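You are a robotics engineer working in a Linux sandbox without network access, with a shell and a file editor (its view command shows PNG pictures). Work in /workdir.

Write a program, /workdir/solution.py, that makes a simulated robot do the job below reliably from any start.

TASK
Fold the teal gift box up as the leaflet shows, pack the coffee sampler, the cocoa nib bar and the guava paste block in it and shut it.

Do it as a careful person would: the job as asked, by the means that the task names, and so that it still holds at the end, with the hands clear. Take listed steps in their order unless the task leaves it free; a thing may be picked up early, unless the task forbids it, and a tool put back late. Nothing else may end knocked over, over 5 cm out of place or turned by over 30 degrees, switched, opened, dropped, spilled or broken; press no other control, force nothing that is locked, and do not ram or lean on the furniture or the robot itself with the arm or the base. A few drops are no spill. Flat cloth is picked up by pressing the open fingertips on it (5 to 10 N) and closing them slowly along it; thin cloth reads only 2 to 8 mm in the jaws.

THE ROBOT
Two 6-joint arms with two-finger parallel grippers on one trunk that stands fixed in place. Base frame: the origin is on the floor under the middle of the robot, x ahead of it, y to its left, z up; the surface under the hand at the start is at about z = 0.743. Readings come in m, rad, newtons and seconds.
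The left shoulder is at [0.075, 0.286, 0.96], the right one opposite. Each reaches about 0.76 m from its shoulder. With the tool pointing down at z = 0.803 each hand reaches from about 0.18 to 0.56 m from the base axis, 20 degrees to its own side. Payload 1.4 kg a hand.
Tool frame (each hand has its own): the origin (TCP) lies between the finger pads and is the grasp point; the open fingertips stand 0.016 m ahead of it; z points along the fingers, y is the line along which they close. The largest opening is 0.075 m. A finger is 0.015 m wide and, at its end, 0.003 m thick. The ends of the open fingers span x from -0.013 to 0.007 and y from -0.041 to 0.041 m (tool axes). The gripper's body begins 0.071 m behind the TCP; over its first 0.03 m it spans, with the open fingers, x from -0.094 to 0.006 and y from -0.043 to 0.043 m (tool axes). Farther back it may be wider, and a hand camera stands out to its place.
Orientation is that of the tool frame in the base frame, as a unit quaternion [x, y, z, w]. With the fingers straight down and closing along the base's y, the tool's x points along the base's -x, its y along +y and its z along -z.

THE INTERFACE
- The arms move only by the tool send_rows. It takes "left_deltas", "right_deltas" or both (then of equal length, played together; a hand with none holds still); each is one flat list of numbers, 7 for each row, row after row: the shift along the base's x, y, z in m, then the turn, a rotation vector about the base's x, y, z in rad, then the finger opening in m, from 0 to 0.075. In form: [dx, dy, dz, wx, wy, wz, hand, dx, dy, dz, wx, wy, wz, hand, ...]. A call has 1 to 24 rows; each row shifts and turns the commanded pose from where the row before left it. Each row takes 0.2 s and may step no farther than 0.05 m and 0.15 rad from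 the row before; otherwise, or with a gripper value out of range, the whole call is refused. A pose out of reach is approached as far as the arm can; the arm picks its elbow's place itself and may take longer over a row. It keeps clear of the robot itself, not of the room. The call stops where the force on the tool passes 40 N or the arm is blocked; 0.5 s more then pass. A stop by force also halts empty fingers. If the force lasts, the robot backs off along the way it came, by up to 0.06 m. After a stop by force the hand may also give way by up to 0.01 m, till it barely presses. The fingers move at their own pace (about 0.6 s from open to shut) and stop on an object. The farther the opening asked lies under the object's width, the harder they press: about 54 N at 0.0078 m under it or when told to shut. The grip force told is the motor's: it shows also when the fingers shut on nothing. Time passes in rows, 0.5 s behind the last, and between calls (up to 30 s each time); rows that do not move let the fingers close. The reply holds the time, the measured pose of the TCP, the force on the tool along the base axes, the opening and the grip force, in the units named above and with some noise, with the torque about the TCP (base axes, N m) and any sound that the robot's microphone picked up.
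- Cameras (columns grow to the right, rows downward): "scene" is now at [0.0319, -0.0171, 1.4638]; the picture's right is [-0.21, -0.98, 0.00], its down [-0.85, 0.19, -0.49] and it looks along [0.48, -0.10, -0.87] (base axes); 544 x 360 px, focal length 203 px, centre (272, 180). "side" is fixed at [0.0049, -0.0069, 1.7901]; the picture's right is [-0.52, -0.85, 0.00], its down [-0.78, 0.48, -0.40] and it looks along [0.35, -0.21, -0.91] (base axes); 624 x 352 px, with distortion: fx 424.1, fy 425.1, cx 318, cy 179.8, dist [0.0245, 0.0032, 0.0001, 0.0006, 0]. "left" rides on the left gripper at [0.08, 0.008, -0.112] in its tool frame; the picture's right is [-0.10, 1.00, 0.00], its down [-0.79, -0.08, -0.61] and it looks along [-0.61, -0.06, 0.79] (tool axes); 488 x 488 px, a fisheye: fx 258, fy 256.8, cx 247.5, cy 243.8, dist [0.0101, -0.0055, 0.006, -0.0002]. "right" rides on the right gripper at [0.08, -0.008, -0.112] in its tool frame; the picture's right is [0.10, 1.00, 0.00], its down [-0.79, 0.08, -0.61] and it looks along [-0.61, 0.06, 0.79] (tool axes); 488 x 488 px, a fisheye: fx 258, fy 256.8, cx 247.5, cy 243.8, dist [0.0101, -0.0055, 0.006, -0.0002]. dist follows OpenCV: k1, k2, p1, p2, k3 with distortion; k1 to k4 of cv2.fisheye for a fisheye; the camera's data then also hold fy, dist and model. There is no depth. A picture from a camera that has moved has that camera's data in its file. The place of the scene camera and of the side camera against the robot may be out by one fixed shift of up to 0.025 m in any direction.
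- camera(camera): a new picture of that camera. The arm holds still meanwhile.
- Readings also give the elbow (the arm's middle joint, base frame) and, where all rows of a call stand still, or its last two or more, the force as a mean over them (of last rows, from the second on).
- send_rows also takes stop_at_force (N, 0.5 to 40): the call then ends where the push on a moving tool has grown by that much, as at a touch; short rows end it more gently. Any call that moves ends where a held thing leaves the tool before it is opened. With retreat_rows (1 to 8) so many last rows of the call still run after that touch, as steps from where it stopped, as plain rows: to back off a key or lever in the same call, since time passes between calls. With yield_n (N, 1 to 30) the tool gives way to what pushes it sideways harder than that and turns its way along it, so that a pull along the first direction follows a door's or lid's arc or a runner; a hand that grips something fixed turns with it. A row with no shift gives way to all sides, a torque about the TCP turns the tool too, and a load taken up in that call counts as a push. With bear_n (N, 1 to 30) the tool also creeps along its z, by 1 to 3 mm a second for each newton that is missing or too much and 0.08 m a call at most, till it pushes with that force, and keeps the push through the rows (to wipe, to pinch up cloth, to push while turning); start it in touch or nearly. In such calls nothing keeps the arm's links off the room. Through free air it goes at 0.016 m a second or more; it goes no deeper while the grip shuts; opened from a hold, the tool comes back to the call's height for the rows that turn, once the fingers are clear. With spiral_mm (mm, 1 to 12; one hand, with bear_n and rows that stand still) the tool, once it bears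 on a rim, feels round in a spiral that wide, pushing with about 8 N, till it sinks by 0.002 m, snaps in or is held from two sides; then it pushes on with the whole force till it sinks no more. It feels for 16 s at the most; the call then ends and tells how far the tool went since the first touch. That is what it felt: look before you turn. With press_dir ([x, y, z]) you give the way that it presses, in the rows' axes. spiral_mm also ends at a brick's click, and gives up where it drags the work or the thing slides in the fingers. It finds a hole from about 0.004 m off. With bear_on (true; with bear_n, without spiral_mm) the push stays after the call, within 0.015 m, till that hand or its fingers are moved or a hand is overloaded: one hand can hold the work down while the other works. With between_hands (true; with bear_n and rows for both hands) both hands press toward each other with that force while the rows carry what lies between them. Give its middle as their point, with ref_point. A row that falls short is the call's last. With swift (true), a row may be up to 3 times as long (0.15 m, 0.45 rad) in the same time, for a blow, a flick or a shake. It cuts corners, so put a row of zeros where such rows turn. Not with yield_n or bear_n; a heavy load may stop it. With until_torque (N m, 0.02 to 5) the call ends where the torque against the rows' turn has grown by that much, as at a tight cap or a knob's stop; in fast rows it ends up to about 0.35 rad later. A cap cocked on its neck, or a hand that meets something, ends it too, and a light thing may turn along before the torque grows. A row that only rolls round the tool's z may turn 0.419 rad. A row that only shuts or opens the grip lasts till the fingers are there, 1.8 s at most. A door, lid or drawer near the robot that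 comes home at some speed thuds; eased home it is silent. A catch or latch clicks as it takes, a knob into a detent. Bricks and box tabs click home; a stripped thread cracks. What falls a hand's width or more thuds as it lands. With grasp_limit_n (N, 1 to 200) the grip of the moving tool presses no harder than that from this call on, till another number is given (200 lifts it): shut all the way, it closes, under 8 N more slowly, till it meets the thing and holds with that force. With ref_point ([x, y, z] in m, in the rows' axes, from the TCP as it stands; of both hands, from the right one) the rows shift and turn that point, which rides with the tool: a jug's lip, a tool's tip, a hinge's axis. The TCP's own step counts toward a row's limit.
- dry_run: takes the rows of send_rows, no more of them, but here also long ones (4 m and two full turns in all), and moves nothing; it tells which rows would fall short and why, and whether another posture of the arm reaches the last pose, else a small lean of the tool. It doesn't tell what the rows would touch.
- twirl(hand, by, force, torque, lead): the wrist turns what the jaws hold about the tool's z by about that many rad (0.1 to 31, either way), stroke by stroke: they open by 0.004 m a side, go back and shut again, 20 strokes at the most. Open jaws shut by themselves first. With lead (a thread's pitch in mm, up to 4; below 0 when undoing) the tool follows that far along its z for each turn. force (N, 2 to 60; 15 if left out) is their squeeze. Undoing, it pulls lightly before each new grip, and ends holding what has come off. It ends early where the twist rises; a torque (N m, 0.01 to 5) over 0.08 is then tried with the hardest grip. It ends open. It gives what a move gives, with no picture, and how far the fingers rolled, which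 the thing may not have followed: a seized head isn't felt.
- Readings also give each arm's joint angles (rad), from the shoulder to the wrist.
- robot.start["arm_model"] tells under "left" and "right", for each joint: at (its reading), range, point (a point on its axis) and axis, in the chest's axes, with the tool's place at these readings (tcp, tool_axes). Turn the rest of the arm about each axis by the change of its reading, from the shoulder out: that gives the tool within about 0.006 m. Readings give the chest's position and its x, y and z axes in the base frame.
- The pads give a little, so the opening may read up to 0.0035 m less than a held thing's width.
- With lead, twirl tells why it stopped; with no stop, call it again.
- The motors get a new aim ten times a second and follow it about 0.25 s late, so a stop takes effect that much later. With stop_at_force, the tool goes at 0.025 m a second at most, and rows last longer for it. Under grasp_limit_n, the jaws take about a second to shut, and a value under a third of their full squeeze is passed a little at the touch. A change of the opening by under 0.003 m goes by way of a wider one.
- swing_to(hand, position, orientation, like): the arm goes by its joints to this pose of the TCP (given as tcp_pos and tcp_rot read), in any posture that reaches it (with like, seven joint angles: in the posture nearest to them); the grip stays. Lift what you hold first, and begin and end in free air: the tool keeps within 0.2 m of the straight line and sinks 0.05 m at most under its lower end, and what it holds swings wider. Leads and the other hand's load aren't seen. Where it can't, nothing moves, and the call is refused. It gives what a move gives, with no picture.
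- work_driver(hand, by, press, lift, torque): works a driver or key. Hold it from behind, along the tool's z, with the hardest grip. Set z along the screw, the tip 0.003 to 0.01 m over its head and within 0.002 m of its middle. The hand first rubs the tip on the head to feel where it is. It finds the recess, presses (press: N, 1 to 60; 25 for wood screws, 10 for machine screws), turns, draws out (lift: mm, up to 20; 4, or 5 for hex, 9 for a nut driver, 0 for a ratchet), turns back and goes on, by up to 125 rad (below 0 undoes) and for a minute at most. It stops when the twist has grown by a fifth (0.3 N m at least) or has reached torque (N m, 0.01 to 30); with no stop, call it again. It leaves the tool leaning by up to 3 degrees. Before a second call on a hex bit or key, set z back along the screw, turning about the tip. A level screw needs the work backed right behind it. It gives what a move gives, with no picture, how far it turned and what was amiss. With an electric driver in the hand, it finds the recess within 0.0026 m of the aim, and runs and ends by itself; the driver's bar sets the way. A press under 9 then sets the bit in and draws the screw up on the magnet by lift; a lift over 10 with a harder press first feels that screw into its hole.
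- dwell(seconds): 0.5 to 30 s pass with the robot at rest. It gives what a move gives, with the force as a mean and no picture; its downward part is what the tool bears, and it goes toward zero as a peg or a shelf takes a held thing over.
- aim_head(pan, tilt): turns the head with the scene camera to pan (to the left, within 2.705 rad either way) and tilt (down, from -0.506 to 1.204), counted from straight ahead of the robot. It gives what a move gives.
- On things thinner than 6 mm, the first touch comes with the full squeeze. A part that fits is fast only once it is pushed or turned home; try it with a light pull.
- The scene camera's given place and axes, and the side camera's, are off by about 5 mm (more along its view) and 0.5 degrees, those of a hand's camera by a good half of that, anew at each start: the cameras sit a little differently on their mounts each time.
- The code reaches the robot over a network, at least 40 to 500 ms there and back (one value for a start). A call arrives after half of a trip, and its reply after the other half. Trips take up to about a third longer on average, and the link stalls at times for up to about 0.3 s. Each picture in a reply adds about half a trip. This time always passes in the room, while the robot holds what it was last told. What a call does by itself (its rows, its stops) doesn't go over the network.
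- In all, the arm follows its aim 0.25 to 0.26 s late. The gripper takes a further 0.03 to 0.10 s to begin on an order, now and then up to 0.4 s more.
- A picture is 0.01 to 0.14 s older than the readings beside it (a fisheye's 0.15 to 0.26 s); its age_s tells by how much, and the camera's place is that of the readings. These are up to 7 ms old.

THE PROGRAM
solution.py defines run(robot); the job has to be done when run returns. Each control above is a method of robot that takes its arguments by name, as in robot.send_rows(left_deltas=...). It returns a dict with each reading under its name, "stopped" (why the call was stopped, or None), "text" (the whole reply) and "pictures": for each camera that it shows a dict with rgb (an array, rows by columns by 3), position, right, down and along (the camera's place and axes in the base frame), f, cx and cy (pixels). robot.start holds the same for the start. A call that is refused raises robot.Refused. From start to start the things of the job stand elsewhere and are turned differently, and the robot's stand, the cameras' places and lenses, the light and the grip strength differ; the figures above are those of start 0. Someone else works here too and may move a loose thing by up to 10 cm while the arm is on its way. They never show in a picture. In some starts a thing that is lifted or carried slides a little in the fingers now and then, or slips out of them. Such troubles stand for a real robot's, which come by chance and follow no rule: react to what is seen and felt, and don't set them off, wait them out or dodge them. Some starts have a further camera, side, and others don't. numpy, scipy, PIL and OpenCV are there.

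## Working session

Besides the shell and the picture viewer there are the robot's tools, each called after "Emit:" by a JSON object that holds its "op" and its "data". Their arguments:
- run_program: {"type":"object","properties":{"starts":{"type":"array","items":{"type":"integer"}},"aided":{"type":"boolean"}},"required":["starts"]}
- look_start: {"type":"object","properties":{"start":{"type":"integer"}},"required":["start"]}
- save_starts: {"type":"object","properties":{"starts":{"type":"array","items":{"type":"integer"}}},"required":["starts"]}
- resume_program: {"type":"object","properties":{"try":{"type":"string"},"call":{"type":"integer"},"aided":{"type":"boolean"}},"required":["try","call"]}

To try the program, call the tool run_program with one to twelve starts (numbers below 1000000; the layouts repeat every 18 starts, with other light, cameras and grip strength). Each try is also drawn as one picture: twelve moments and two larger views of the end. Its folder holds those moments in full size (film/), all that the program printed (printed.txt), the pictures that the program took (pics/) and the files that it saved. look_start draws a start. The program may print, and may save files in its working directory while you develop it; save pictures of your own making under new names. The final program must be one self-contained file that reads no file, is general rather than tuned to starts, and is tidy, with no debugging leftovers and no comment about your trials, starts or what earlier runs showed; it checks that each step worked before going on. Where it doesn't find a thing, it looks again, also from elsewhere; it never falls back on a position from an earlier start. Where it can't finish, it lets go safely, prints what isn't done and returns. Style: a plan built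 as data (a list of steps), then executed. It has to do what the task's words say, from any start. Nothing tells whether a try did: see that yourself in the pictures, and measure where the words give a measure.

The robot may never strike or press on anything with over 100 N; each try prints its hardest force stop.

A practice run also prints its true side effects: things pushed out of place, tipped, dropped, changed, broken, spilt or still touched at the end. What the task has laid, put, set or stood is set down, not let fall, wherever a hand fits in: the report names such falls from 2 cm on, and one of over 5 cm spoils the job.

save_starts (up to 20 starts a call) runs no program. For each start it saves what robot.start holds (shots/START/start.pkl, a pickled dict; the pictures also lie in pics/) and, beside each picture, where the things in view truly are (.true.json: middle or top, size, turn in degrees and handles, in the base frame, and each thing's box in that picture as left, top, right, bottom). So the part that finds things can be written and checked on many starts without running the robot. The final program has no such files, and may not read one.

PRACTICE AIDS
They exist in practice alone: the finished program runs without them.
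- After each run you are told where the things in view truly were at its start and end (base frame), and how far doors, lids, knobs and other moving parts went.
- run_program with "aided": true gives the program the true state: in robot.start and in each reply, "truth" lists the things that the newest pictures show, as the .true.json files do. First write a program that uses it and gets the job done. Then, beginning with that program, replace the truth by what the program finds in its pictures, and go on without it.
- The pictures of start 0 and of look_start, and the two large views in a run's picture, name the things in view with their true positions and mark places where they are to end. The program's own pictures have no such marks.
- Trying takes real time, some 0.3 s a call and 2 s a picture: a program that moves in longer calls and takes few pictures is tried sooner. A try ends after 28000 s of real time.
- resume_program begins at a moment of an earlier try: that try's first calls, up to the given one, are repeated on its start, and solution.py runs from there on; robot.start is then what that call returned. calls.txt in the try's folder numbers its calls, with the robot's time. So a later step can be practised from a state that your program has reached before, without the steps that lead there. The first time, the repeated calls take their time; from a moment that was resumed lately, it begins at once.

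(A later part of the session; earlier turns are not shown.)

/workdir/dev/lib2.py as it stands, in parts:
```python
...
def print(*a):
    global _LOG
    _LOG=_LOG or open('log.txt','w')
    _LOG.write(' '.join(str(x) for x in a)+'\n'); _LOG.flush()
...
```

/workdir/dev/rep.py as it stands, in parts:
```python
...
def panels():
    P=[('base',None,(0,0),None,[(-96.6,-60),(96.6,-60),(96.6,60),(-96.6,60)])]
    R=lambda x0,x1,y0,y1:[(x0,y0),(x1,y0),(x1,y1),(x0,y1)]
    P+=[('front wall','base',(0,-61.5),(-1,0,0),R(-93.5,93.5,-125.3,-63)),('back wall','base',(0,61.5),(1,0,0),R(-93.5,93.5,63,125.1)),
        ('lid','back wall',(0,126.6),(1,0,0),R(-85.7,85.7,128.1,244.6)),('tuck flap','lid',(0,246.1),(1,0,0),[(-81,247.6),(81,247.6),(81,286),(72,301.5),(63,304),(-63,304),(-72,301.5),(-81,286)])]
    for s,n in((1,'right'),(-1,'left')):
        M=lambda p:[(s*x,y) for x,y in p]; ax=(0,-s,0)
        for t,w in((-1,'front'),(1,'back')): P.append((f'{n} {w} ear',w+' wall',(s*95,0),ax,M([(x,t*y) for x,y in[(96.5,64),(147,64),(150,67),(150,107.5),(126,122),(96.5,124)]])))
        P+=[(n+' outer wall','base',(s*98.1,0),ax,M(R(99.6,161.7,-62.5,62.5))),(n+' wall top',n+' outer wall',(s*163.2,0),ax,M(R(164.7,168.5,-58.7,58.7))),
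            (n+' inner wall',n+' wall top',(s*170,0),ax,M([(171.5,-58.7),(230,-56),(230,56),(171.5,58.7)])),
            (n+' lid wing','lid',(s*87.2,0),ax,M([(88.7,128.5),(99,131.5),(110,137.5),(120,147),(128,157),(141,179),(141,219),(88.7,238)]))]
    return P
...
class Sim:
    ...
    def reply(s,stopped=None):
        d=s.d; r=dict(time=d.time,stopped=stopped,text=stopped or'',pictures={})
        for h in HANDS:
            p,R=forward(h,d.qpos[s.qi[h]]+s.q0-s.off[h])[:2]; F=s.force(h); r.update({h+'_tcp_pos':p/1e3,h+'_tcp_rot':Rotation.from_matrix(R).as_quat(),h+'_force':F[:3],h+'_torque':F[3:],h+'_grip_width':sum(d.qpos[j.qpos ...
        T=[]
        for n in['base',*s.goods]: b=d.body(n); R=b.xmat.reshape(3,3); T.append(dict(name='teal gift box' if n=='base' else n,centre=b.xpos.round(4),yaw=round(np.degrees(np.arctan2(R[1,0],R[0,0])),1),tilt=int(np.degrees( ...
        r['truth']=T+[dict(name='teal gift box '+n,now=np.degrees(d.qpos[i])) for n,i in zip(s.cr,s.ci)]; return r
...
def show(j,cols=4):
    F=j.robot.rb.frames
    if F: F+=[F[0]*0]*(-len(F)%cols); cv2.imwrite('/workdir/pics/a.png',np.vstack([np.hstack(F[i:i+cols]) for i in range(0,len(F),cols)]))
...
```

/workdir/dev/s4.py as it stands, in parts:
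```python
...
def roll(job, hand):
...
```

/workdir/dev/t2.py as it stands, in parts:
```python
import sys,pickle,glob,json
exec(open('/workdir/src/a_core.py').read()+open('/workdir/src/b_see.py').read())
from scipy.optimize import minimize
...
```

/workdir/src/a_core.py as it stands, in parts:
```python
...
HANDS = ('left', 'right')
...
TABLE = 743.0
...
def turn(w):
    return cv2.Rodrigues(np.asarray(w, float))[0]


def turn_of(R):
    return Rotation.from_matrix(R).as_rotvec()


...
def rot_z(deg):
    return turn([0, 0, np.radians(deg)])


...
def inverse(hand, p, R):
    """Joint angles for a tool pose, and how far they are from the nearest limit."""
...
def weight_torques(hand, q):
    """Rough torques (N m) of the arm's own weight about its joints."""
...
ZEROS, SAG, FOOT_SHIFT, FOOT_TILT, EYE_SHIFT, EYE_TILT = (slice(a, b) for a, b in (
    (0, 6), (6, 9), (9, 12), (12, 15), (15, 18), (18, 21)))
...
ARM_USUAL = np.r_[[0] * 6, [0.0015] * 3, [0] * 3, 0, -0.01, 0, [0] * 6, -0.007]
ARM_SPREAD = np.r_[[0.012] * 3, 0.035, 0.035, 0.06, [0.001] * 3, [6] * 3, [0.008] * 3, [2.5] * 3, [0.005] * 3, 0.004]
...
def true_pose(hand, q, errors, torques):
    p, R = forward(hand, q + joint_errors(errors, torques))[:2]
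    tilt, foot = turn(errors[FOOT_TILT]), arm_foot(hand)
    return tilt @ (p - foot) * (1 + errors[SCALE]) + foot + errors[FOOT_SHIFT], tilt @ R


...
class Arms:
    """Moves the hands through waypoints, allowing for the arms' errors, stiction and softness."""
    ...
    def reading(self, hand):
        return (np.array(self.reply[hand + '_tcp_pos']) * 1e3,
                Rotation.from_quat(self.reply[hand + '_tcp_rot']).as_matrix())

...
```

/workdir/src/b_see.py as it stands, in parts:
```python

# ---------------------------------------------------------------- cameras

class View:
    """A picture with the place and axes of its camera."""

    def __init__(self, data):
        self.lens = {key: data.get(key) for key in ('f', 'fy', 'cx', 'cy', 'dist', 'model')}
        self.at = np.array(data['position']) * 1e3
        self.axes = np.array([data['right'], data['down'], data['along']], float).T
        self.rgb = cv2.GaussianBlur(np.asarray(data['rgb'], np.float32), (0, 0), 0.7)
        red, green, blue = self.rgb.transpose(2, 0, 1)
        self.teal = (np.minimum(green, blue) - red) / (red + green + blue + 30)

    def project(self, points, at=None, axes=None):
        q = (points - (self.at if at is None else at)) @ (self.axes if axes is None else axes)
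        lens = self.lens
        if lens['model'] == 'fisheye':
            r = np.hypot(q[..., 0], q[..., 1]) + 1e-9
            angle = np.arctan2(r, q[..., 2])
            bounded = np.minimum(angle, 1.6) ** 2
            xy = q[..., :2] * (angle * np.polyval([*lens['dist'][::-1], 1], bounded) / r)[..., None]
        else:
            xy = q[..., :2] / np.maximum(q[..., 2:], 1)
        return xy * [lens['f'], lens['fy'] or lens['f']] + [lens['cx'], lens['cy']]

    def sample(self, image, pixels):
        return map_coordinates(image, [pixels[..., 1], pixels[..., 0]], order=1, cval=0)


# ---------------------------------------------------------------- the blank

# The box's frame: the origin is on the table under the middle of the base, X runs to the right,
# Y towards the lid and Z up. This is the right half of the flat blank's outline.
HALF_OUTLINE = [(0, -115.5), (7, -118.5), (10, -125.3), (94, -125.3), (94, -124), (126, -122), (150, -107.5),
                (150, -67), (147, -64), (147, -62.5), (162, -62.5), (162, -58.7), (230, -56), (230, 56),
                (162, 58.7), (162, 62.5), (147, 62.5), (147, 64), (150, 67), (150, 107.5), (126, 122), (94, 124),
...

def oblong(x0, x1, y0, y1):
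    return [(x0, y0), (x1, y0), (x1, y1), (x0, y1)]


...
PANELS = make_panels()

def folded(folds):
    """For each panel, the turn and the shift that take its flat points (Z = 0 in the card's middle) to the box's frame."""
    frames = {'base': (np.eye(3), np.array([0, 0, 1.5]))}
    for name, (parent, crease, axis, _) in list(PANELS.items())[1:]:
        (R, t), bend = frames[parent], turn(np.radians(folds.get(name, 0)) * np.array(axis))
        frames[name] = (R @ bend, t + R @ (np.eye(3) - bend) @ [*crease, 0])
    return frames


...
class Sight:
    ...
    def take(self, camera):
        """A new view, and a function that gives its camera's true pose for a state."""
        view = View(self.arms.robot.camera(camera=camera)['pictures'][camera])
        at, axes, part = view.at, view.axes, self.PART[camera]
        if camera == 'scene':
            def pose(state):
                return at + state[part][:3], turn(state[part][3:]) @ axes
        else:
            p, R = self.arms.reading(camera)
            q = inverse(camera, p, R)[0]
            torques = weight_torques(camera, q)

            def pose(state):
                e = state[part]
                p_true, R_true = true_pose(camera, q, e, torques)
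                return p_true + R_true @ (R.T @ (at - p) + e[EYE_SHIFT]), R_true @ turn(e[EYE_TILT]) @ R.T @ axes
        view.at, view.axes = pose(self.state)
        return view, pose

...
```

View /workdir/pics/a.png

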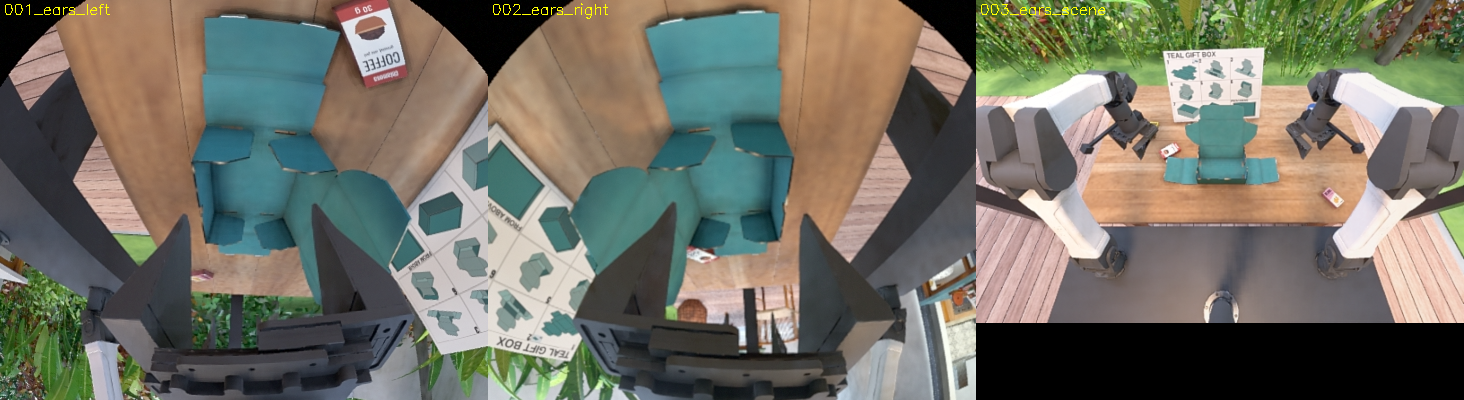

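```bash
cd /workdir/src; cp b_see.py ../dev/b_see_old.py; python3 - <<'E'
s=open('b_see.py').read()
head=s[:s.index('# ---------------------------------------------------------------- the blank')]
mid=s[s.index('# ---------------------------------------------------------------- the blank'):s.index('def folded(folds):')]
head='''

# ---------------------------------------------------------------- cameras

class View:
    """A picture with the place and axes of its camera; pose gives these for a state of the estimate."""

    def __init__(self, data, pose, state):
        self.lens = {key: data.get(key) for key in ('f', 'fy', 'cx', 'cy', 'dist', 'model')}
        self.pose = pose
        self.at, self.axes = pose(state)
        self.rgb = cv2.GaussianBlur(np.asarray(data['rgb'], np.float32), (0, 0), 0.7)
        red, green, blue = self.rgb.transpose(2, 0, 1)
        self.teal = (np.minimum(green, blue) - red) / (red + green + blue + 30)
        self.votes = np.clip(self.teal / 0.03 - 1.5, 0, 1) - np.clip(-self.teal / 0.03 - 1, 0, 1)

    def project(self, points, change=np.zeros(6)):
        q = (points - self.at - change[:3]) @ turn(change[3:]) @ self.axes
        lens = self.lens
        if lens['model'] == 'fisheye':
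            r = np.hypot(q[..., 0], q[..., 1]) + 1e-9
            angle = np.arctan2(r, q[..., 2])
            bounded = np.minimum(angle, 1.6) ** 2
            xy = q[..., :2] * (angle * np.polyval([*lens['dist'][::-1], 1], bounded) / r)[..., None]
        else:
            xy = q[..., :2] / np.maximum(q[..., 2:], 1)
        return xy * [lens['f'], lens['fy'] or lens['f']] + [lens['cx'], lens['cy']]

    def sample(self, image, pixels):
        """An image of this view's size at an array of rows of pixels; 0 beyond its border."""
        return cv2.remap(image, np.float32(pixels), None, cv2.INTER_LINEAR)


'''
tail='''FOLDS = list(PANELS)[1:]


def folded(folds):
    """For each panel, the turn and the shift that take its flat points (Z = 0 in the card's middle) to the box's frame."""
    frames = {'base': (np.eye(3), np.array([0, 0, 1.5]))}
    for name in FOLDS:
        parent, crease, axis, _ = PANELS[name]
        (R, t), bend = frames[parent], turn(np.radians(folds[name]) * np.array(axis))
        frames[name] = (R @ bend, t + R @ (np.eye(3) - bend) @ [*crease, 0])
    return frames


def frame(place):
    """Origin and axes of a frame on the table, given as x, y and turn."""
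    return np.array([place[0], place[1], TABLE]), rot_z(place[2])


def sides_of(polygon):
    """An anticlockwise polygon's corners, the ways to the next ones and the outward normals."""
    corners = np.array(polygon, float)
    ways = np.roll(corners, -1, 0) - corners
    return corners, ways, ways[:, ::-1] * [1, -1] / np.linalg.norm(ways, axis=1)[:, None]


class Card:
    """The box as a body of flat panels. A shape is its place followed by the angles of its creases."""

    def __init__(self, step=6):
        rows, self.bounds = [], np.zeros((len(PANELS), 3, 10))
        for k, (name, (_, _, _, outline)) in enumerate(PANELS.items()):
            hinges = [(FOLDS.index(n), PANELS[n][1], PANELS[n][2]) for n in FOLDS if name in (n, PANELS[n][0])]
            corners, ways, normals = sides_of(outline)
            self.bounds[k, :, :len(corners)] = np.c_[normals, -(normals * corners).sum(1) - 1].T
            for corner, way, normal in zip(corners, ways, normals):
                count = max(round(np.linalg.norm(way) / step), 1)
                for point in corner + way * (np.arange(count)[:, None] + 0.5) / count:
                    near = [i for i, at, axis in hinges if abs((point - at) @ [-axis[1], axis[0]]) < 1.5]
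                    rows.append([k, *point, *normal, (near + [-1])[0]])
        rows = np.array(rows)
        self.panel, self.crease = rows[:, 0].astype(int), rows[:, 5].astype(int)
        self.points, self.normals = rows[:, 1:3], rows[:, 3:5]
        self.firsts = np.flatnonzero(np.diff(self.panel)) + 1

    def posed(self, shape):
        """The panels' axes and origins and the points along their edges, in the base frame."""
        (origin, B), frames = frame(shape[:3]), folded(dict(zip(FOLDS, shape[3:]))).values()
        R, t = B @ np.array([R for R, _ in frames]), origin + np.array([t for _, t in frames]) @ B.T
        return R, t, t[self.panel] + np.einsum('nij,nj->ni', R[self.panel, :, :2], self.points)

    def seen(self, view, shape, posed):
        """The edge points as a view has them: their places, pixels and outward normals, and which of them show."""
        R, t, points = posed
        own = R[self.panel]
        outward, ray = np.einsum('nij,nj->ni', own[:, :, :2], self.normals), view.at - points
        far = (self.crease < 0) & ((outward * ray).sum(1) > 0)
        points = points + own[:, :, 2] * (np.sign((own[:, :, 2] * ray).sum(1)) * np.where(far, -1.5, 1.5))[:, None]
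        pixels, along, out = view.project(np.array([points, points + np.cross(own[:, :, 2], outward), points + outward]))
        normals = (along - pixels)[:, ::-1] * [1, -1] / (np.linalg.norm(along - pixels, axis=1)[:, None] + 1e-9)
        normals *= np.sign(((out - pixels) * normals).sum(1))[:, None]
        local, eye = (points - t[:, None]) @ R, (view.at - t[:, None]) @ R
        share = local[..., 2:] / (local[..., 2:] - eye[..., 2:] + 1e-9)
        through = local + share * (eye - local)
        through[..., 2] = 1
        hidden = ((through @ self.bounds).max(2) <= 0) & (share[..., 0] > 0) & (share[..., 0] < 1)
        hidden[self.panel, np.arange(len(points))] = False
        return points, pixels, normals, ~hidden.any(0) & ((self.crease < 0) | (shape[3 + self.crease] > 25))

    def agreement(self, views, shape):
        """How well a shape covers the teal of the views and lies along their edges."""
        posed, total = self.posed(shape), 0
        for view in views:
            _, pixels, normals, shows = self.seen(view, shape, posed)
            cover = np.zeros(view.teal.shape, np.uint8)
            for outline in np.split(np.int32(np.clip(pixels, -2000, 2000) * 8), self.firsts):
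                cv2.fillPoly(cover, [outline], 1, shift=3)
            across = pixels[shows, None] + normals[shows, None] * np.array([[-2.0], [2.0]])
            if len(across):
                colours, teal = view.sample(view.rgb, across), view.sample(view.teal, across)[:, 0]
                contrast = np.abs(colours[:, 0] - colours[:, 1]).sum(1) / (colours.sum((1, 2)) + 60)
                total += ((np.minimum(contrast / 0.08, 1) - 0.35) * (teal > 0.06)).sum()
            total += cv2.mean(view.votes, cover)[0] * cv2.countNonZero(cover) / 40
        return total


CARD = Card()


def search_blank(view):
    """The flat blank's rough place, from matching its shape to the table as seen from above."""
    cell, size = 6, 55
    x, y = np.meshgrid(np.arange(-200, 1000, cell), np.arange(-700, 700, cell))
    votes = view.sample(view.votes, view.project(np.stack([x, y, np.full_like(x, TABLE)], -1)))
    best = (-np.inf, None)
    for yaw in range(-180, 180, 3):
        shape = np.zeros((2 * size + 1,) * 2, np.float32)
        for _, _, _, outline in PANELS.values():
            cv2.fillPoly(shape, [np.int32(np.round(outline @ rot_z(yaw)[:2, :2].T / cell + size))], 1)
        shape = 2 * shape - cv2.dilate(shape, np.ones((9, 9)))
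        match = cv2.matchTemplate(votes, shape, cv2.TM_CCORR) / np.abs(shape).sum()
        i, j = np.unravel_index(match.argmax(), match.shape)
        if match[i, j] > best[0]:
            best = (match[i, j], np.array([x[i + size, j + size], y[i + size, j + size], yaw], float))
    return best


def find_edges(view, pixels, normals, reach, outline_only):
    """How far along each normal the clearest edge of something teal lies, and where there is one."""
    offsets = np.arange(-reach - 3, reach + 3.01, 0.5)
    across = pixels[:, None] + offsets[:, None] * normals[:, None]
    colours, teal = view.sample(view.rgb, across), view.sample(view.teal, across)
    inner, outer = colours[:, 4:-8], colours[:, 8:-4]
    contrast = np.abs(inner - outer).sum(2) / (colours.sum(2).mean(1)[:, None] * 2 + 60)
    wood = teal[:, 12:] < -0.04
    valid = (teal[:, :-12] > 0.07) & (colours[:, 12:].sum(2) > 0) & (wood | (not outline_only))
    k = (contrast * valid * np.exp(-(offsets[6:-6] / reach) ** 2)).argmax(1).clip(1, contrast.shape[1] - 2)
    rows = np.arange(len(k))
    before, peak, after = (contrast[rows, k + d] for d in (-1, 0, 1))
    found = valid[rows, k] & (peak > 0.025) & (peak >= np.maximum(before, after) * 0.97)
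    shift = np.clip(0.25 * (after - before) / np.maximum(2 * peak - before - after, 1e-6), -0.5, 0.5)
    return offsets[6 + k] + shift, found * np.where(wood[rows, k], 1, 0.3)


class Sight:
    """Keeps the box's shape and the errors of the arms and cameras, as one Kalman filter."""

    PART = {'box': slice(0, 19), 'scene': slice(19, 25), 'left': slice(25, 47), 'right': slice(47, 69)}
    JITTER = [1.0] * 3 + [0.004] * 3

    def __init__(self, arms):
        self.arms = arms
        self.state = np.r_[np.zeros(25), ARM_USUAL, ARM_USUAL]
        self.spread = np.diag(np.r_[np.ones(19), [13] * 3, [0.008] * 3, ARM_SPREAD, ARM_SPREAD]) ** 2
        self.shape, self.place = self.state[:19], self.state[:3]
        arms.errors = {h: self.state[self.PART[h]] for h in HANDS}

    @property
    def folds(self):
        return dict(zip(FOLDS, self.shape[3:]))

    def expect(self, folds):
        self.shape[3:] = [folds.get(name, angle) for name, angle in self.folds.items()]

    def take(self, camera):
        data, part = self.arms.robot.camera(camera=camera)['pictures'][camera], self.PART[camera]
        at, axes = np.array(data['position']) * 1e3, np.array([data['right'], data['down'], data['along']], float).T
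        if camera == 'scene':
            def pose(state):
                return at + state[part][:3], turn(state[part][3:]) @ axes
        else:
            p, R = self.arms.reading(camera)
            q = inverse(camera, p, R)[0]
            torques = weight_torques(camera, q)

            def pose(state):
                e = state[part]
                p_true, R_true = true_pose(camera, q, e, torques)
                return p_true + R_true @ (R.T @ (at - p) + e[EYE_SHIFT]), R_true @ turn(e[EYE_TILT]) @ R.T @ axes
        return View(data, pose, self.state)

    def doubt(self, mm, deg, folds):
        """Forgets how well the box's shape was known."""
        self.spread[:19] = self.spread[:, :19] = 0
        self.spread[:19, :19] = np.diag([mm, mm, deg, *[folds.get(name, 0.2) for name in FOLDS]]) ** 2

    def search(self, views, starts):
        """Climbs from each of some shapes to the one that agrees best with the views."""
        spread = np.sqrt(np.diag(self.spread)[:19])
        grain = np.array([1, 1, 0.5] + [1 if name in ('back', 'lid') else 2 for name in FOLDS])
        results = []
        for start in starts:
            def merit(shape):
                return CARD.agreement(views, shape) - 4 * np.log1p(((shape - start) / spread) ** 2).sum()

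            shape, best = start, merit(start)
            for size, count in ((8, 2), (4, 1), (3, 8), (2, 1), (1, 1)):
                for i in np.flatnonzero(spread >= size * grain / 2):
                    span = count if i > 2 and spread[i] > 10 else 1
                    for _ in range(6):
                        trials = [shape + np.eye(19)[i] * size * grain[i] * k for k in range(-span, span + 1) if k]
                        score, trial = max(((merit(t), t) for t in trials if t[3:].min() > -25), key=lambda r: r[0])
                        if score <= best:
                            break
                        best, shape, span = score, trial, 1
            results.append((best, shape))
        return max(results, key=lambda r: r[0])[1]

    def fit(self, views, shape, reaches, learn):
        """Lays the edges of a shape on those in the views. Returns the share of the edge points that fit."""
        n = len(self.state)
        usual = np.r_[self.state, np.zeros(6 * len(views))]
        prior = np.diag(np.r_[np.ones(n), np.tile(self.JITTER, len(views))] ** -2.0)
        prior[:n, :n] = np.linalg.inv(self.spread)
        state = np.r_[shape, usual[19:]]
        steering = []
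        for v, view in enumerate(views):
            at, axes = view.pose(self.state)
            nudged = [view.pose(self.state + d) for d in np.eye(n) * 1e-4]
            H = np.array([np.r_[p - at, turn_of(R @ axes.T)] for p, R in nudged]).T / 1e-4
            steering.append(np.c_[H, np.eye(6, 6 * len(views), 6 * v)])
        for reach in reaches:
            posed = CARD.posed(state[:19])
            moves = np.stack([CARD.posed(state[:19] + d)[2] - posed[2] for d in np.eye(19) * 0.01], 2) / 0.01
            rows = []
            for v, view in enumerate(views):
                (at, axes), jitter = view.pose(state[:n]), state[n + 6 * v:][:6]
                view.at, view.axes = at + jitter[:3], turn(jitter[3:]) @ axes
                points, pixels, normals, shows = CARD.seen(view, state[:19], posed)
                miss, weight = find_edges(view, pixels, normals, reach, reach > 6)
                slope = np.stack([((view.project(points, d) - pixels) * normals).sum(1) for d in np.eye(6) * 1e-4], 1) / 1e-4
                J = slope @ steering[v]
                J[:, :19] = -np.einsum('ni,nij->nj', slope[:, :3], moves)
                rows.append(np.c_[J, miss, weight * np.where(CARD.crease < 0, 1, 0.4)][shows & (weight > 0)])
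            rows = np.vstack(rows)
            J, miss, trust, step = rows[:, :-2], rows[:, -2], rows[:, -1], np.zeros(len(state))
            for _ in range(6):
                weight = 0.5 * trust / (1 + ((miss - J @ step) / max(reach / 4, 0.8)) ** 2) ** 2
                information = J.T @ (J * weight[:, None]) + prior
                step = np.linalg.solve(information, J.T @ (weight * miss) - prior @ (state - usual))
            state = state + step
        good = trust @ (np.abs(miss - J @ step) < 1)
        self.note = (round(good), round(good / (trust.sum() + 1e-9), 2), round(CARD.agreement(views, state[:19])))  #D
        if good < 25 or good < 0.55 * trust.sum():
            return False
        keep = n if learn else 19
        self.state[:keep] = state[:keep]
        if learn:
            self.spread = np.linalg.inv(information)[:n, :n]
        return True
'''
mid=mid[:mid.index('# Y towards')]+'# Y towards the lid and Z up.\n\n'+mid[mid.index('def oblong'):]
open('b_see.py','w').write(head+mid.rstrip()+'\n'+tail)
E
cd ../dev; cat > vis.py <<'E'
import glob,pickle,time,sys
exec(''.join(open(f).read() for f in sorted(glob.glob('/workdir/src/[ab]_*.py'))))
np.set_printoptions(precision=1, suppress=True, linewidth=220)
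class Rb:
    def __init__(s,r): s.start=r; s.r=r
    def camera(s,camera): return s.r
def key(n): return n.replace('teal gift box ','').replace(' wall top', ' top').replace(' wall', '').replace('lid wing', 'wing').replace(' flap', '')
SH={n:(''.join(w[0] for w in n.split()).upper() if ' ' in n else n) for n in FOLDS}
def groups(pat):
    out={}
    for f in sorted(glob.glob(pat)):
        run=f.split('/')[-2]; tag=f.split('/')[-1].split('_')[1]; out.setdefault((run,tag),[]).append(f)
    return out
def load(files):
    rs=[pickle.load(open(f,'rb')) for f in files]; rb=Rb(rs[0]); arms=Arms(rb); s=Sight(arms); st,sp=rs[0]['state'],rs[0]['spread']
    if len(st)==53: s.state[:3]=st[:3]; s.state[19:]=st[3:]; s.spread[19:,19:]=sp[3:,3:]; s.expect(rs[-1].get('folds',{}))
    else: s.state[:]=st; s.spread[:]=sp
    views=[]; T={}; place=None
    for r in rs:
        rb.r=r; arms.reply=r; views.append(s.take(list(r['pictures'])[0]))
        for t in r.get('truth') or []:
            if 'now' in t and key(t['name']) in FOLDS: T[key(t['name'])]=t['now']
            if t['name']=='teal gift box': place=np.array([t['centre'][0]*1e3,t['centre'][1]*1e3,t['yaw']])
    return s,views,T,place
def draw(views,shape,k=1.0):
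    ims=[]
    for v in views:
        im=(255*(v.rgb/255.)**0.8).astype(np.uint8); sc=k*(1 if im.shape[0]>400 else 2.5); im=cv2.resize(im,None,fx=sc,fy=sc,interpolation=cv2.INTER_CUBIC)
        _,px,n,sh=CARD.seen(v,shape,CARD.posed(shape)); 
        for p,c in zip((px[sh]+.5)*sc-.5,CARD.crease[sh]): cv2.circle(im,tuple(np.int32(p.round())),1 if k>1.3 else 0,(255,0,0) if c<0 else (255,255,0),-1)
        if v.rgb.shape[0]<400:
            c=np.int32((px.mean(0))*sc); h=int(200*k); im=cv2.copyMakeBorder(im,h,h,h,h,0)[c[1]:c[1]+2*h,c[0]:c[0]+2*h]
        ims.append(im[:int(400*k)])
    return np.hstack(ims)
E
cat > vt1.py <<'E'
exec(open('vis.py').read())
rng=np.random.default_rng(0); ims=[]
for (run,tag),fs in groups('/workdir/runs/0[345]*_start4/shot*.pkl').items():
    if len(fs)!=3 or tag=='exc' or run<'041' or (len(sys.argv)>1 and run[:3]+tag not in sys.argv): continue
    s,views,T,place=load(fs); s.expect(T); true=s.shape.copy(); true[:3]=place
    s.place[:]=place+rng.normal(0,1,3)*[10,10,4]
    loose={'b1':['back'],'f1':['front'],'fw':['front'],'bw':['back','lid'],'ears':[n for n in FOLDS if 'ear' in n],'flaps':['tuck','left wing','right wing'],'shut':['lid']}.get(tag[:4] if tag[:4]=='ears' else tag,[])
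    s.expect({n:max(a+rng.normal(0,15 if n in loose else 1.5),-5) for n,a in s.folds.items()})
    s.doubt(20,8,{n:25 if n in loose else 3 for n in FOLDS}); t=time.time()
    sh=s.search(views,[s.shape.copy()]); t1=time.time()-t; ok=s.fit(views,sh,(5,4,3,3),False); d=s.shape-true
    print(run[:3],tag,f'{t1:.0f}s',ok,s.note,(sh-true)[:3],d[:3],' '.join(f"{SH[n]}{'' if n in T else '?'}={true[3+i]:.0f}{d[3+i]:+.0f}" for i,n in enumerate(FOLDS) if abs(d[3+i])>2.5 or n in loose))
    ims.append(draw(views,s.shape))
if len(sys.argv)>1: cv2.imwrite('/workdir/pics/a.png',np.vstack(ims)[...,::-1])
E
sed -i '/map_coordinates/d' ../src/a_core.py; python3 vt1.py
```

```text
041 b1 2s True (619, np.float64(0.91), 3041) [4.3 3.7 0.1] [3.1 4.1 0.1] back?=33+2 lid?=-2-3
041 out 1s True (641, np.float64(0.93), 3063) [ 4.4  3.7 -0.5] [ 3.   3.6 -0.2] 
041 f1 2s True (594, np.float64(0.91), 3017) [-4.2  3.9 -0. ] [ 2.3  4.7 -0.2] front?=56+2 LW=0+4
041 fw 2s True (620, np.float64(0.92), 2937) [ 6.   5.2 -0.1] [3.1 3.3 0.3] front?=56+33 back?=32-3 LI=17-3
041 bw 2s True (431, np.float64(0.89), 2505) [-7.6  3.4  0.2] [-7.2  1.8  0.3] front=85+9 back?=32-32 lid?=-2+0 LBE=-0-3 LW?=-2+3 LO=-0+4 LT=-2+4 RO=0+3
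042 bw 2s True (545, np.float64(0.93), 2387) [-0.7  3.6  0.2] [2.4 3.5 0.4] front?=56+28 back?=32+48 lid?=-2+5
043 earsr 2s True (499, np.float64(0.89), 2548) [ 4.9  6.4 -0.8] [ 1.7  4.  -0.3] back?=80-9 LFE=-5+0 LBE=0+0 LW=-1-4 RFE=54+1 RBE=38+2 RW=-10+3
043 earsl 2s True (486, np.float64(0.87), 2557) [4.2 1.9 0.2] [ 2.4  1.4 -0.3] front?=85-8 back?=80-14 lid?=-2-8 LFE=89+4 LBE=85+4 LW=-1-3 RFE=54-1 RBE=38+1
043 rollr 1s True (407, np.float64(0.85), 2365) [-0.5  2.9 -1. ] [ 1.1  2.2 -0.5] front?=85-12 back?=80-13 lid?=-2-5 LW=-1-4
044 earsr 2s True (524, np.float64(0.89), 2483) [-2.5  4.2  1. ] [1.7 3.8 0.3] front?=85-5 back?=80-6 LFE=-5-0 LBE=0+0 RFE=103+2 RBE=96+7 RW=-10+3
044 earsl 2s True (507, np.float64(0.87), 2471) [0.6 2.9 0.3] [0.6 1.3 0.2] front?=85-5 back?=80-13 LFE=100+0 LBE=97+4 RFE=103+3 RBE=96+6
044 rollr 1s True (495, np.float64(0.86), 2271) [ 0.8  4.4 -0.3] [ 2.3  2.6 -0.3] front?=85-10 back?=80-13 LI=17-3
044 rolll 1s True (515, np.float64(0.91), 2051) [0.3 2.  0.7] [1.5 3.1 0.2] LI=18+4
045 ears 2s True (544, np.float64(0.9), 2410) [0.5 2.8 0.1] [ 2.7  2.2 -0.3] LFE=90+4 LBE=91+6 LI=17+3 RFE=83-2 RBE=88+4
046 rolled 1s True (329, np.float64(0.85), 1586) [ 0.9  2.1 -0.2] [ 0.8  3.5 -0.3] front?=84+5 back?=68+13 lid?=-2+5 LO=90+4 LI=104-3 RI=66-4
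048 rolled 1s True (335, np.float64(0.88), 1645) [ 8.2  1.3 -0.5] [ 2.5  3.2 -0.2] back?=68+12 RT=35+3 RI=74-3
049 rolled 1s True (365, np.float64(0.85), 1464) [-0.4  3.7 -0.1] [1.4 3.4 0. ] front?=84+7 back?=68+15 lid?=-2+5
050 clicked 1s True (361, np.float64(0.9), 1437) [ 2.   3.6 -0.5] [1.1 4.  0. ] front?=88+3
050 over 1s True (274, np.float64(0.89), 2875) [5.6 2.8 1. ] [3.7 3.  0.1] front=91-3 LW=-1+3 LI=104+3 RW=-10+3 RT=69+3
050 packed 1s True (385, np.float64(0.89), 1125) [ 3.   6.5 -0. ] [ 2.2  4.5 -0.1] front?=88+3
050 tuck 1s True (384, np.float64(0.9), 1266) [5.1 5.2 0.5] [ 1.4  3.4 -0.1] RFE=90-3
050 flaps 2s True (308, np.float64(0.83), 1356) [4.4 4.4 1.8] [3.4 2.6 0.3] front?=88-3 tuck=31+16 LW=39+1 RBE=89-4 RW=40+1 RT=54-3
051 clicked 1s True (34, np.float64(0.75), 758) [  7.2 -17.5   3.5] [  8.9 -16.2   4.6] back=75+8 lid=-1+4 tuck?=0+4 LI=58+3 RW?=-10+5
054 rollr 1s True (453, np.float64(0.9), 1874) [-0.4  7.4 -0.2] [2.2 4.7 0.3] tuck?=0+4
055 clicked 1s True (354, np.float64(0.89), 1494) [3.1 3.7 0.2] [0.6 3.7 0.5] RBE=90-4 RT=89+7 RI=90+4
055 flaps 1s True (264, np.float64(0.78), 1471) [6.  2.1 1.5] [ 2.9  2.6 -0.2] tuck=75+1 LW=38+2 RW=41+4
057 over 1s True (249, np.float64(0.87), 2835) [6.4 5.1 1.1] [4.3 3.9 0.8] LBE=90-3 LT=89+3 LI=90+3 RW=-10+5
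057 packed 1s True (371, np.float64(0.86), 1100) [2.7 4.  0.1] [ 0.9  3.8 -0.1] LT=89+3
058 flaps 1s True (372, np.float64(0.8), 1189) [0.7 4.1 0.2] [1.3 4.1 0.1] tuck=77+84 LFE?=90-3 LW=94+5 LO=90+3 LT=89+5 LI=90+5 RFE?=90-3 RW=93+4 RT=89+5 RI=90+5
059 shut 1s True (223, np.float64(0.85), 1068) [ 7.   4.6 -0.3] [ 3.5  3.4 -0.6] lid=90-1 tuck=92-4 LT=89+4 LI=91+6
059 end 1s True (232, np.float64(0.88), 1033) [-0.3  7.4  0.3] [ 1.4  3.9 -0.4] LO=90+3
```

```bash
cd /workdir/dev; python3 vt1.py 045ears 058flaps 059shut 041f1
```

```text
041 f1 1s True (607, np.float64(0.91), 3038) [3.3 3.7 0.1] [ 1.9  3.3 -0.2] front?=56+2
045 ears 2s True (529, np.float64(0.89), 2397) [ 2.4  2.7 -0.5] [ 1.9  2.  -0.3] LFE=90-2 LBE=91+3 RFE=83+4 RBE=88+6
058 flaps 1s True (378, np.float64(0.82), 1187) [2.8 2.9 1. ] [1.8 3.8 0.1] tuck=77-5 LW=94+6 LT=89+3 RW=93+5 RT=89+5 RI=90+5
059 shut 1s True (232, np.float64(0.89), 983) [3.  8.2 0.4] [ 2.1  3.1 -0.5] lid=90+29 LO=90+4 LI=91-3
```

View /workdir/pics/a.png

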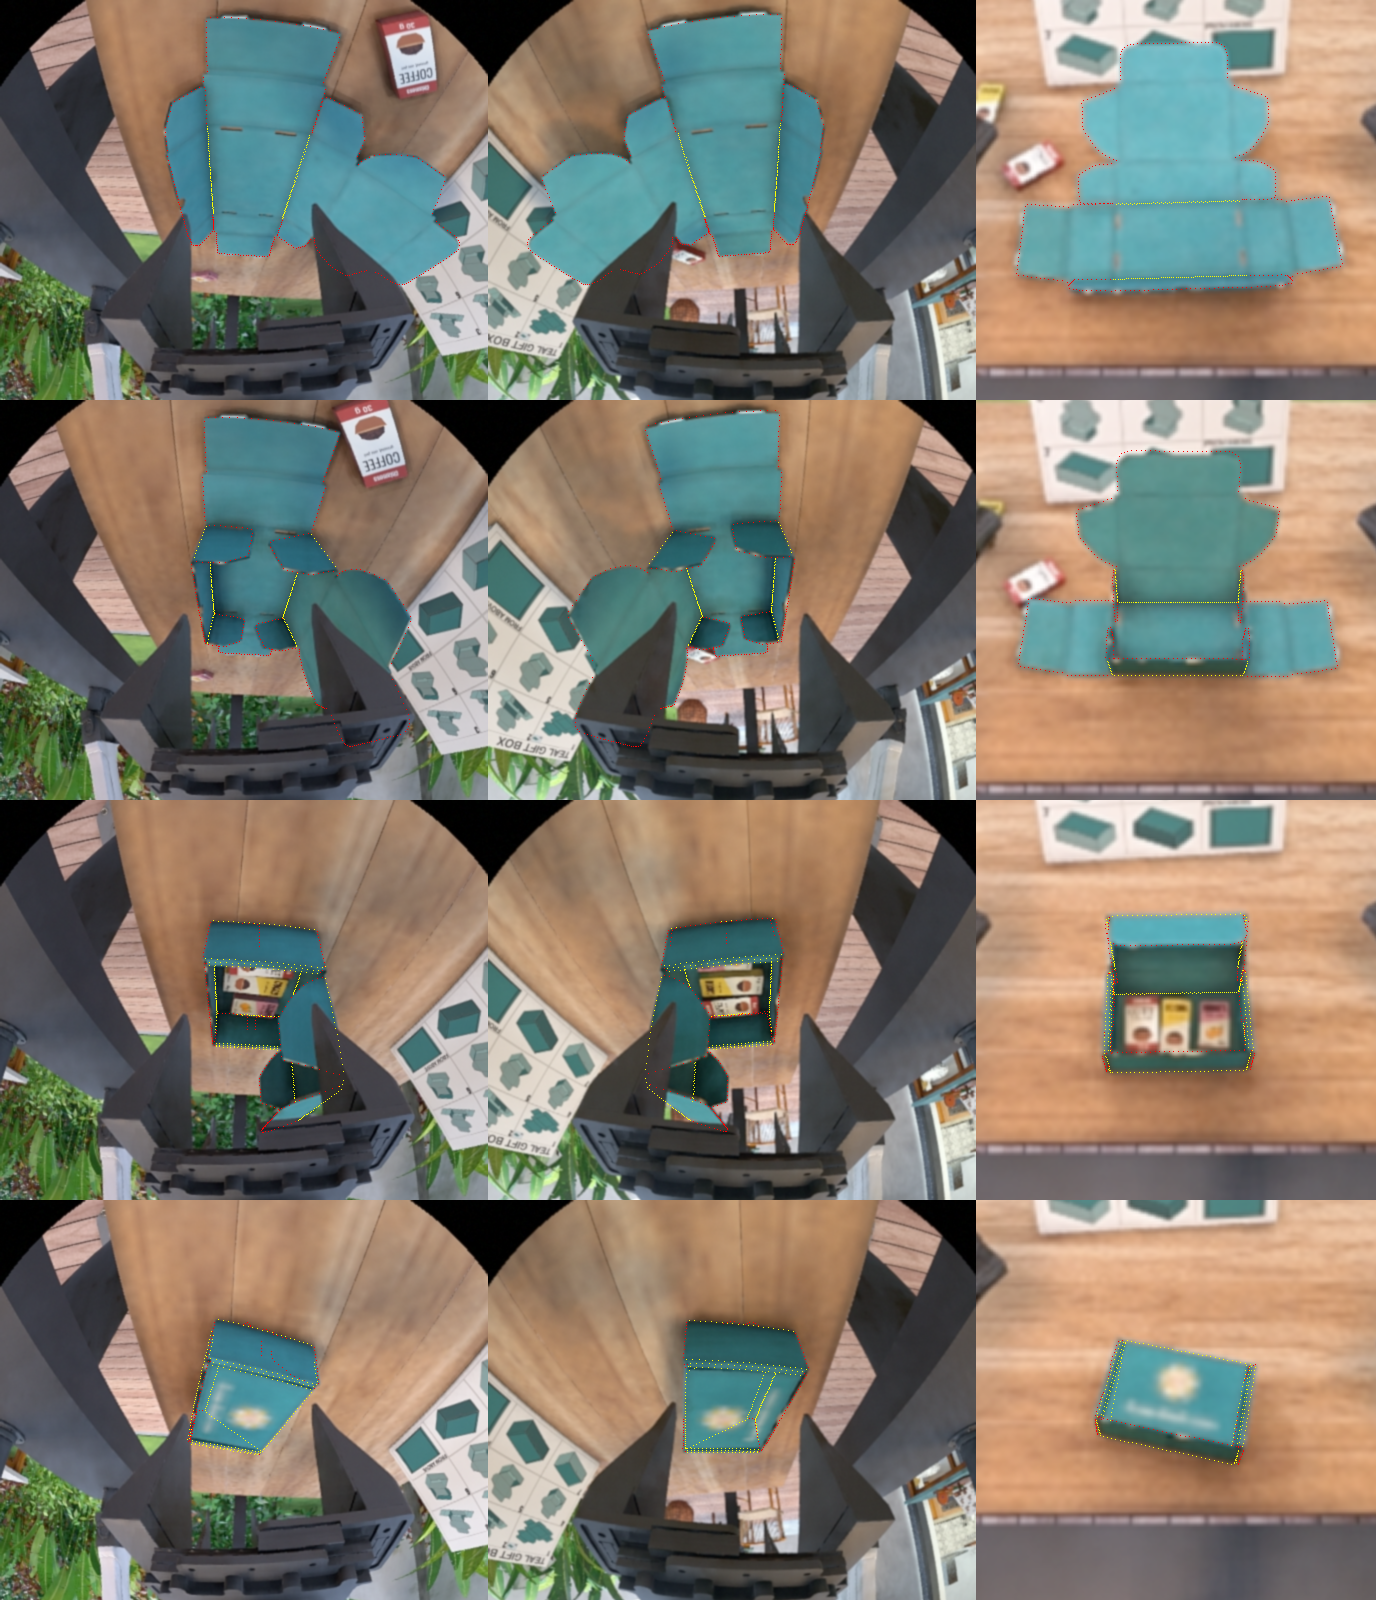

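```bash
cd /workdir/dev; cat > g1.py <<'E'
exec(open('vis.py').read())
import json
rows=[]
def V(c): return View(c,lambda s:(np.array(c['position'])*1e3,np.array([c['right'],c['down'],c['along']],float).T),None)
for k in range(18):
    st=pickle.load(open(f'/workdir/shots/{k}/start.pkl','rb')); T={}
    for f in glob.glob(f'/workdir/shots/{k}/**/*.true.json',recursive=True):
        d=json.load(open(f)); d=d if isinstance(d,list) else d.get('things',d)
        for t in d: T[t['name']]=t
    row=[]; txt=''
    for n in ('coffee sampler','cocoa nib bar','guava paste block'):
        t=T.get(n)
        if not t: row.append(np.zeros((120,160,3),np.uint8)); txt+=' none'; continue
        c=np.array(t['centre'])*1e3; txt+=f" {n[:5]} {c[0]:.0f},{c[1]:.0f},{t['yaw']:.0f} {np.round(np.array(t['size'])*1e3)}"
        u,v=np.meshgrid(np.arange(-40,40),np.arange(60,-60,-1)); P=np.stack([u,v,0*u],-1)@rot_z(t['yaw']).T+[c[0],c[1],2*c[2]-743]
        vs={m:V(p) for m,p in st['pictures'].items()}; h='left' if c[1]>0 else 'right'
        row.append(np.hstack([vs[m].sample(vs[m].rgb,vs[m].project(P)) for m in('scene',h)]).astype(np.uint8))
    rows.append(np.hstack(row)); print(k,txt,[ (n,np.round(np.array(t['centre'])*1e3)[:2].tolist()) for n,t in T.items() if 'teal' not in n and n[:5] not in('coffe','cocoa','guava')])
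cv2.imwrite('/workdir/pics/a.png',np.hstack([np.vstack(rows[i:i+6]) for i in(0,6,12)])[...,::-1])
E
python3 g1.py
```

```text
0  coffe 227,172,57 [46. 85. 20.] cocoa 474,234,-112 [40. 88. 16.] guava 447,-566,-110 [42. 70. 17.] []
1  coffe 475,316,89 [46. 85. 20.] cocoa 464,450,-178 [40. 88. 16.] guava 450,-203,27 [42. 70. 17.] []
2  coffe 327,343,140 [46. 85. 20.] cocoa 514,262,127 [40. 88. 16.] guava 522,-292,-103 [42. 70. 17.] []
3  coffe 252,208,72 [46. 85. 20.] cocoa 404,147,98 [40. 88. 16.] guava 321,-471,154 [42. 70. 17.] []
4  coffe 506,228,-143 [46. 85. 20.] cocoa 626,323,-95 [40. 88. 16.] guava 291,-434,-54 [42. 70. 17.] []
5  coffe 297,297,82 [46. 85. 20.] cocoa 559,209,137 [40. 88. 16.] guava 296,-336,175 [42. 70. 17.] []
6  coffe 434,482,49 [46. 85. 20.] cocoa 660,333,67 [40. 88. 16.] guava 334,-274,5 [42. 70. 17.] []
7  coffe 276,164,15 [46. 85. 20.] cocoa 376,218,-130 [40. 88. 16.] guava 316,-403,-129 [42. 70. 17.] []
8  coffe 321,226,84 [46. 85. 20.] cocoa 571,402,-58 [40. 88. 16.] guava 509,-345,114 [42. 70. 17.] []
9  coffe 400,327,143 [46. 85. 20.] cocoa 624,332,88 [40. 88. 16.] guava 538,-268,-2 [42. 70. 17.] []
10  coffe 523,189,-86 [46. 85. 20.] cocoa 396,335,-76 [40. 88. 16.] guava 217,-305,-53 [42. 70. 17.] []
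11  coffe 220,160,-90 [46. 85. 20.] cocoa 485,256,-20 [40. 88. 16.] guava 380,-412,143 [42. 70. 17.] []
12  coffe 235,320,31 [46. 85. 20.] cocoa 405,344,-47 [40. 88. 16.] guava 434,-264,62 [42. 70. 17.] []
13  coffe 397,261,68 [46. 85. 20.] cocoa 570,272,-86 [40. 88. 16.] guava 433,-356,151 [42. 70. 17.] []
14  coffe 232,424,39 [46. 85. 20.] cocoa 242,301,61 [40. 88. 16.] guava 390,-302,-29 [42. 70. 17.] []
15  coffe 540,139,22 [46. 85. 20.] cocoa 482,284,160 [40. 88. 16.] guava 285,-430,-169 [42. 70. 17.] []
16  coffe 477,285,-10 [46. 85. 20.] cocoa 613,272,-118 [40. 88. 16.] guava 608,-264,-167 [42. 70. 17.] []
17  coffe 352,271,16 [46. 85. 20.] cocoa 508,315,-70 [40. 88. 16.] guava 431,-333,58 [42. 70. 17.] []
```

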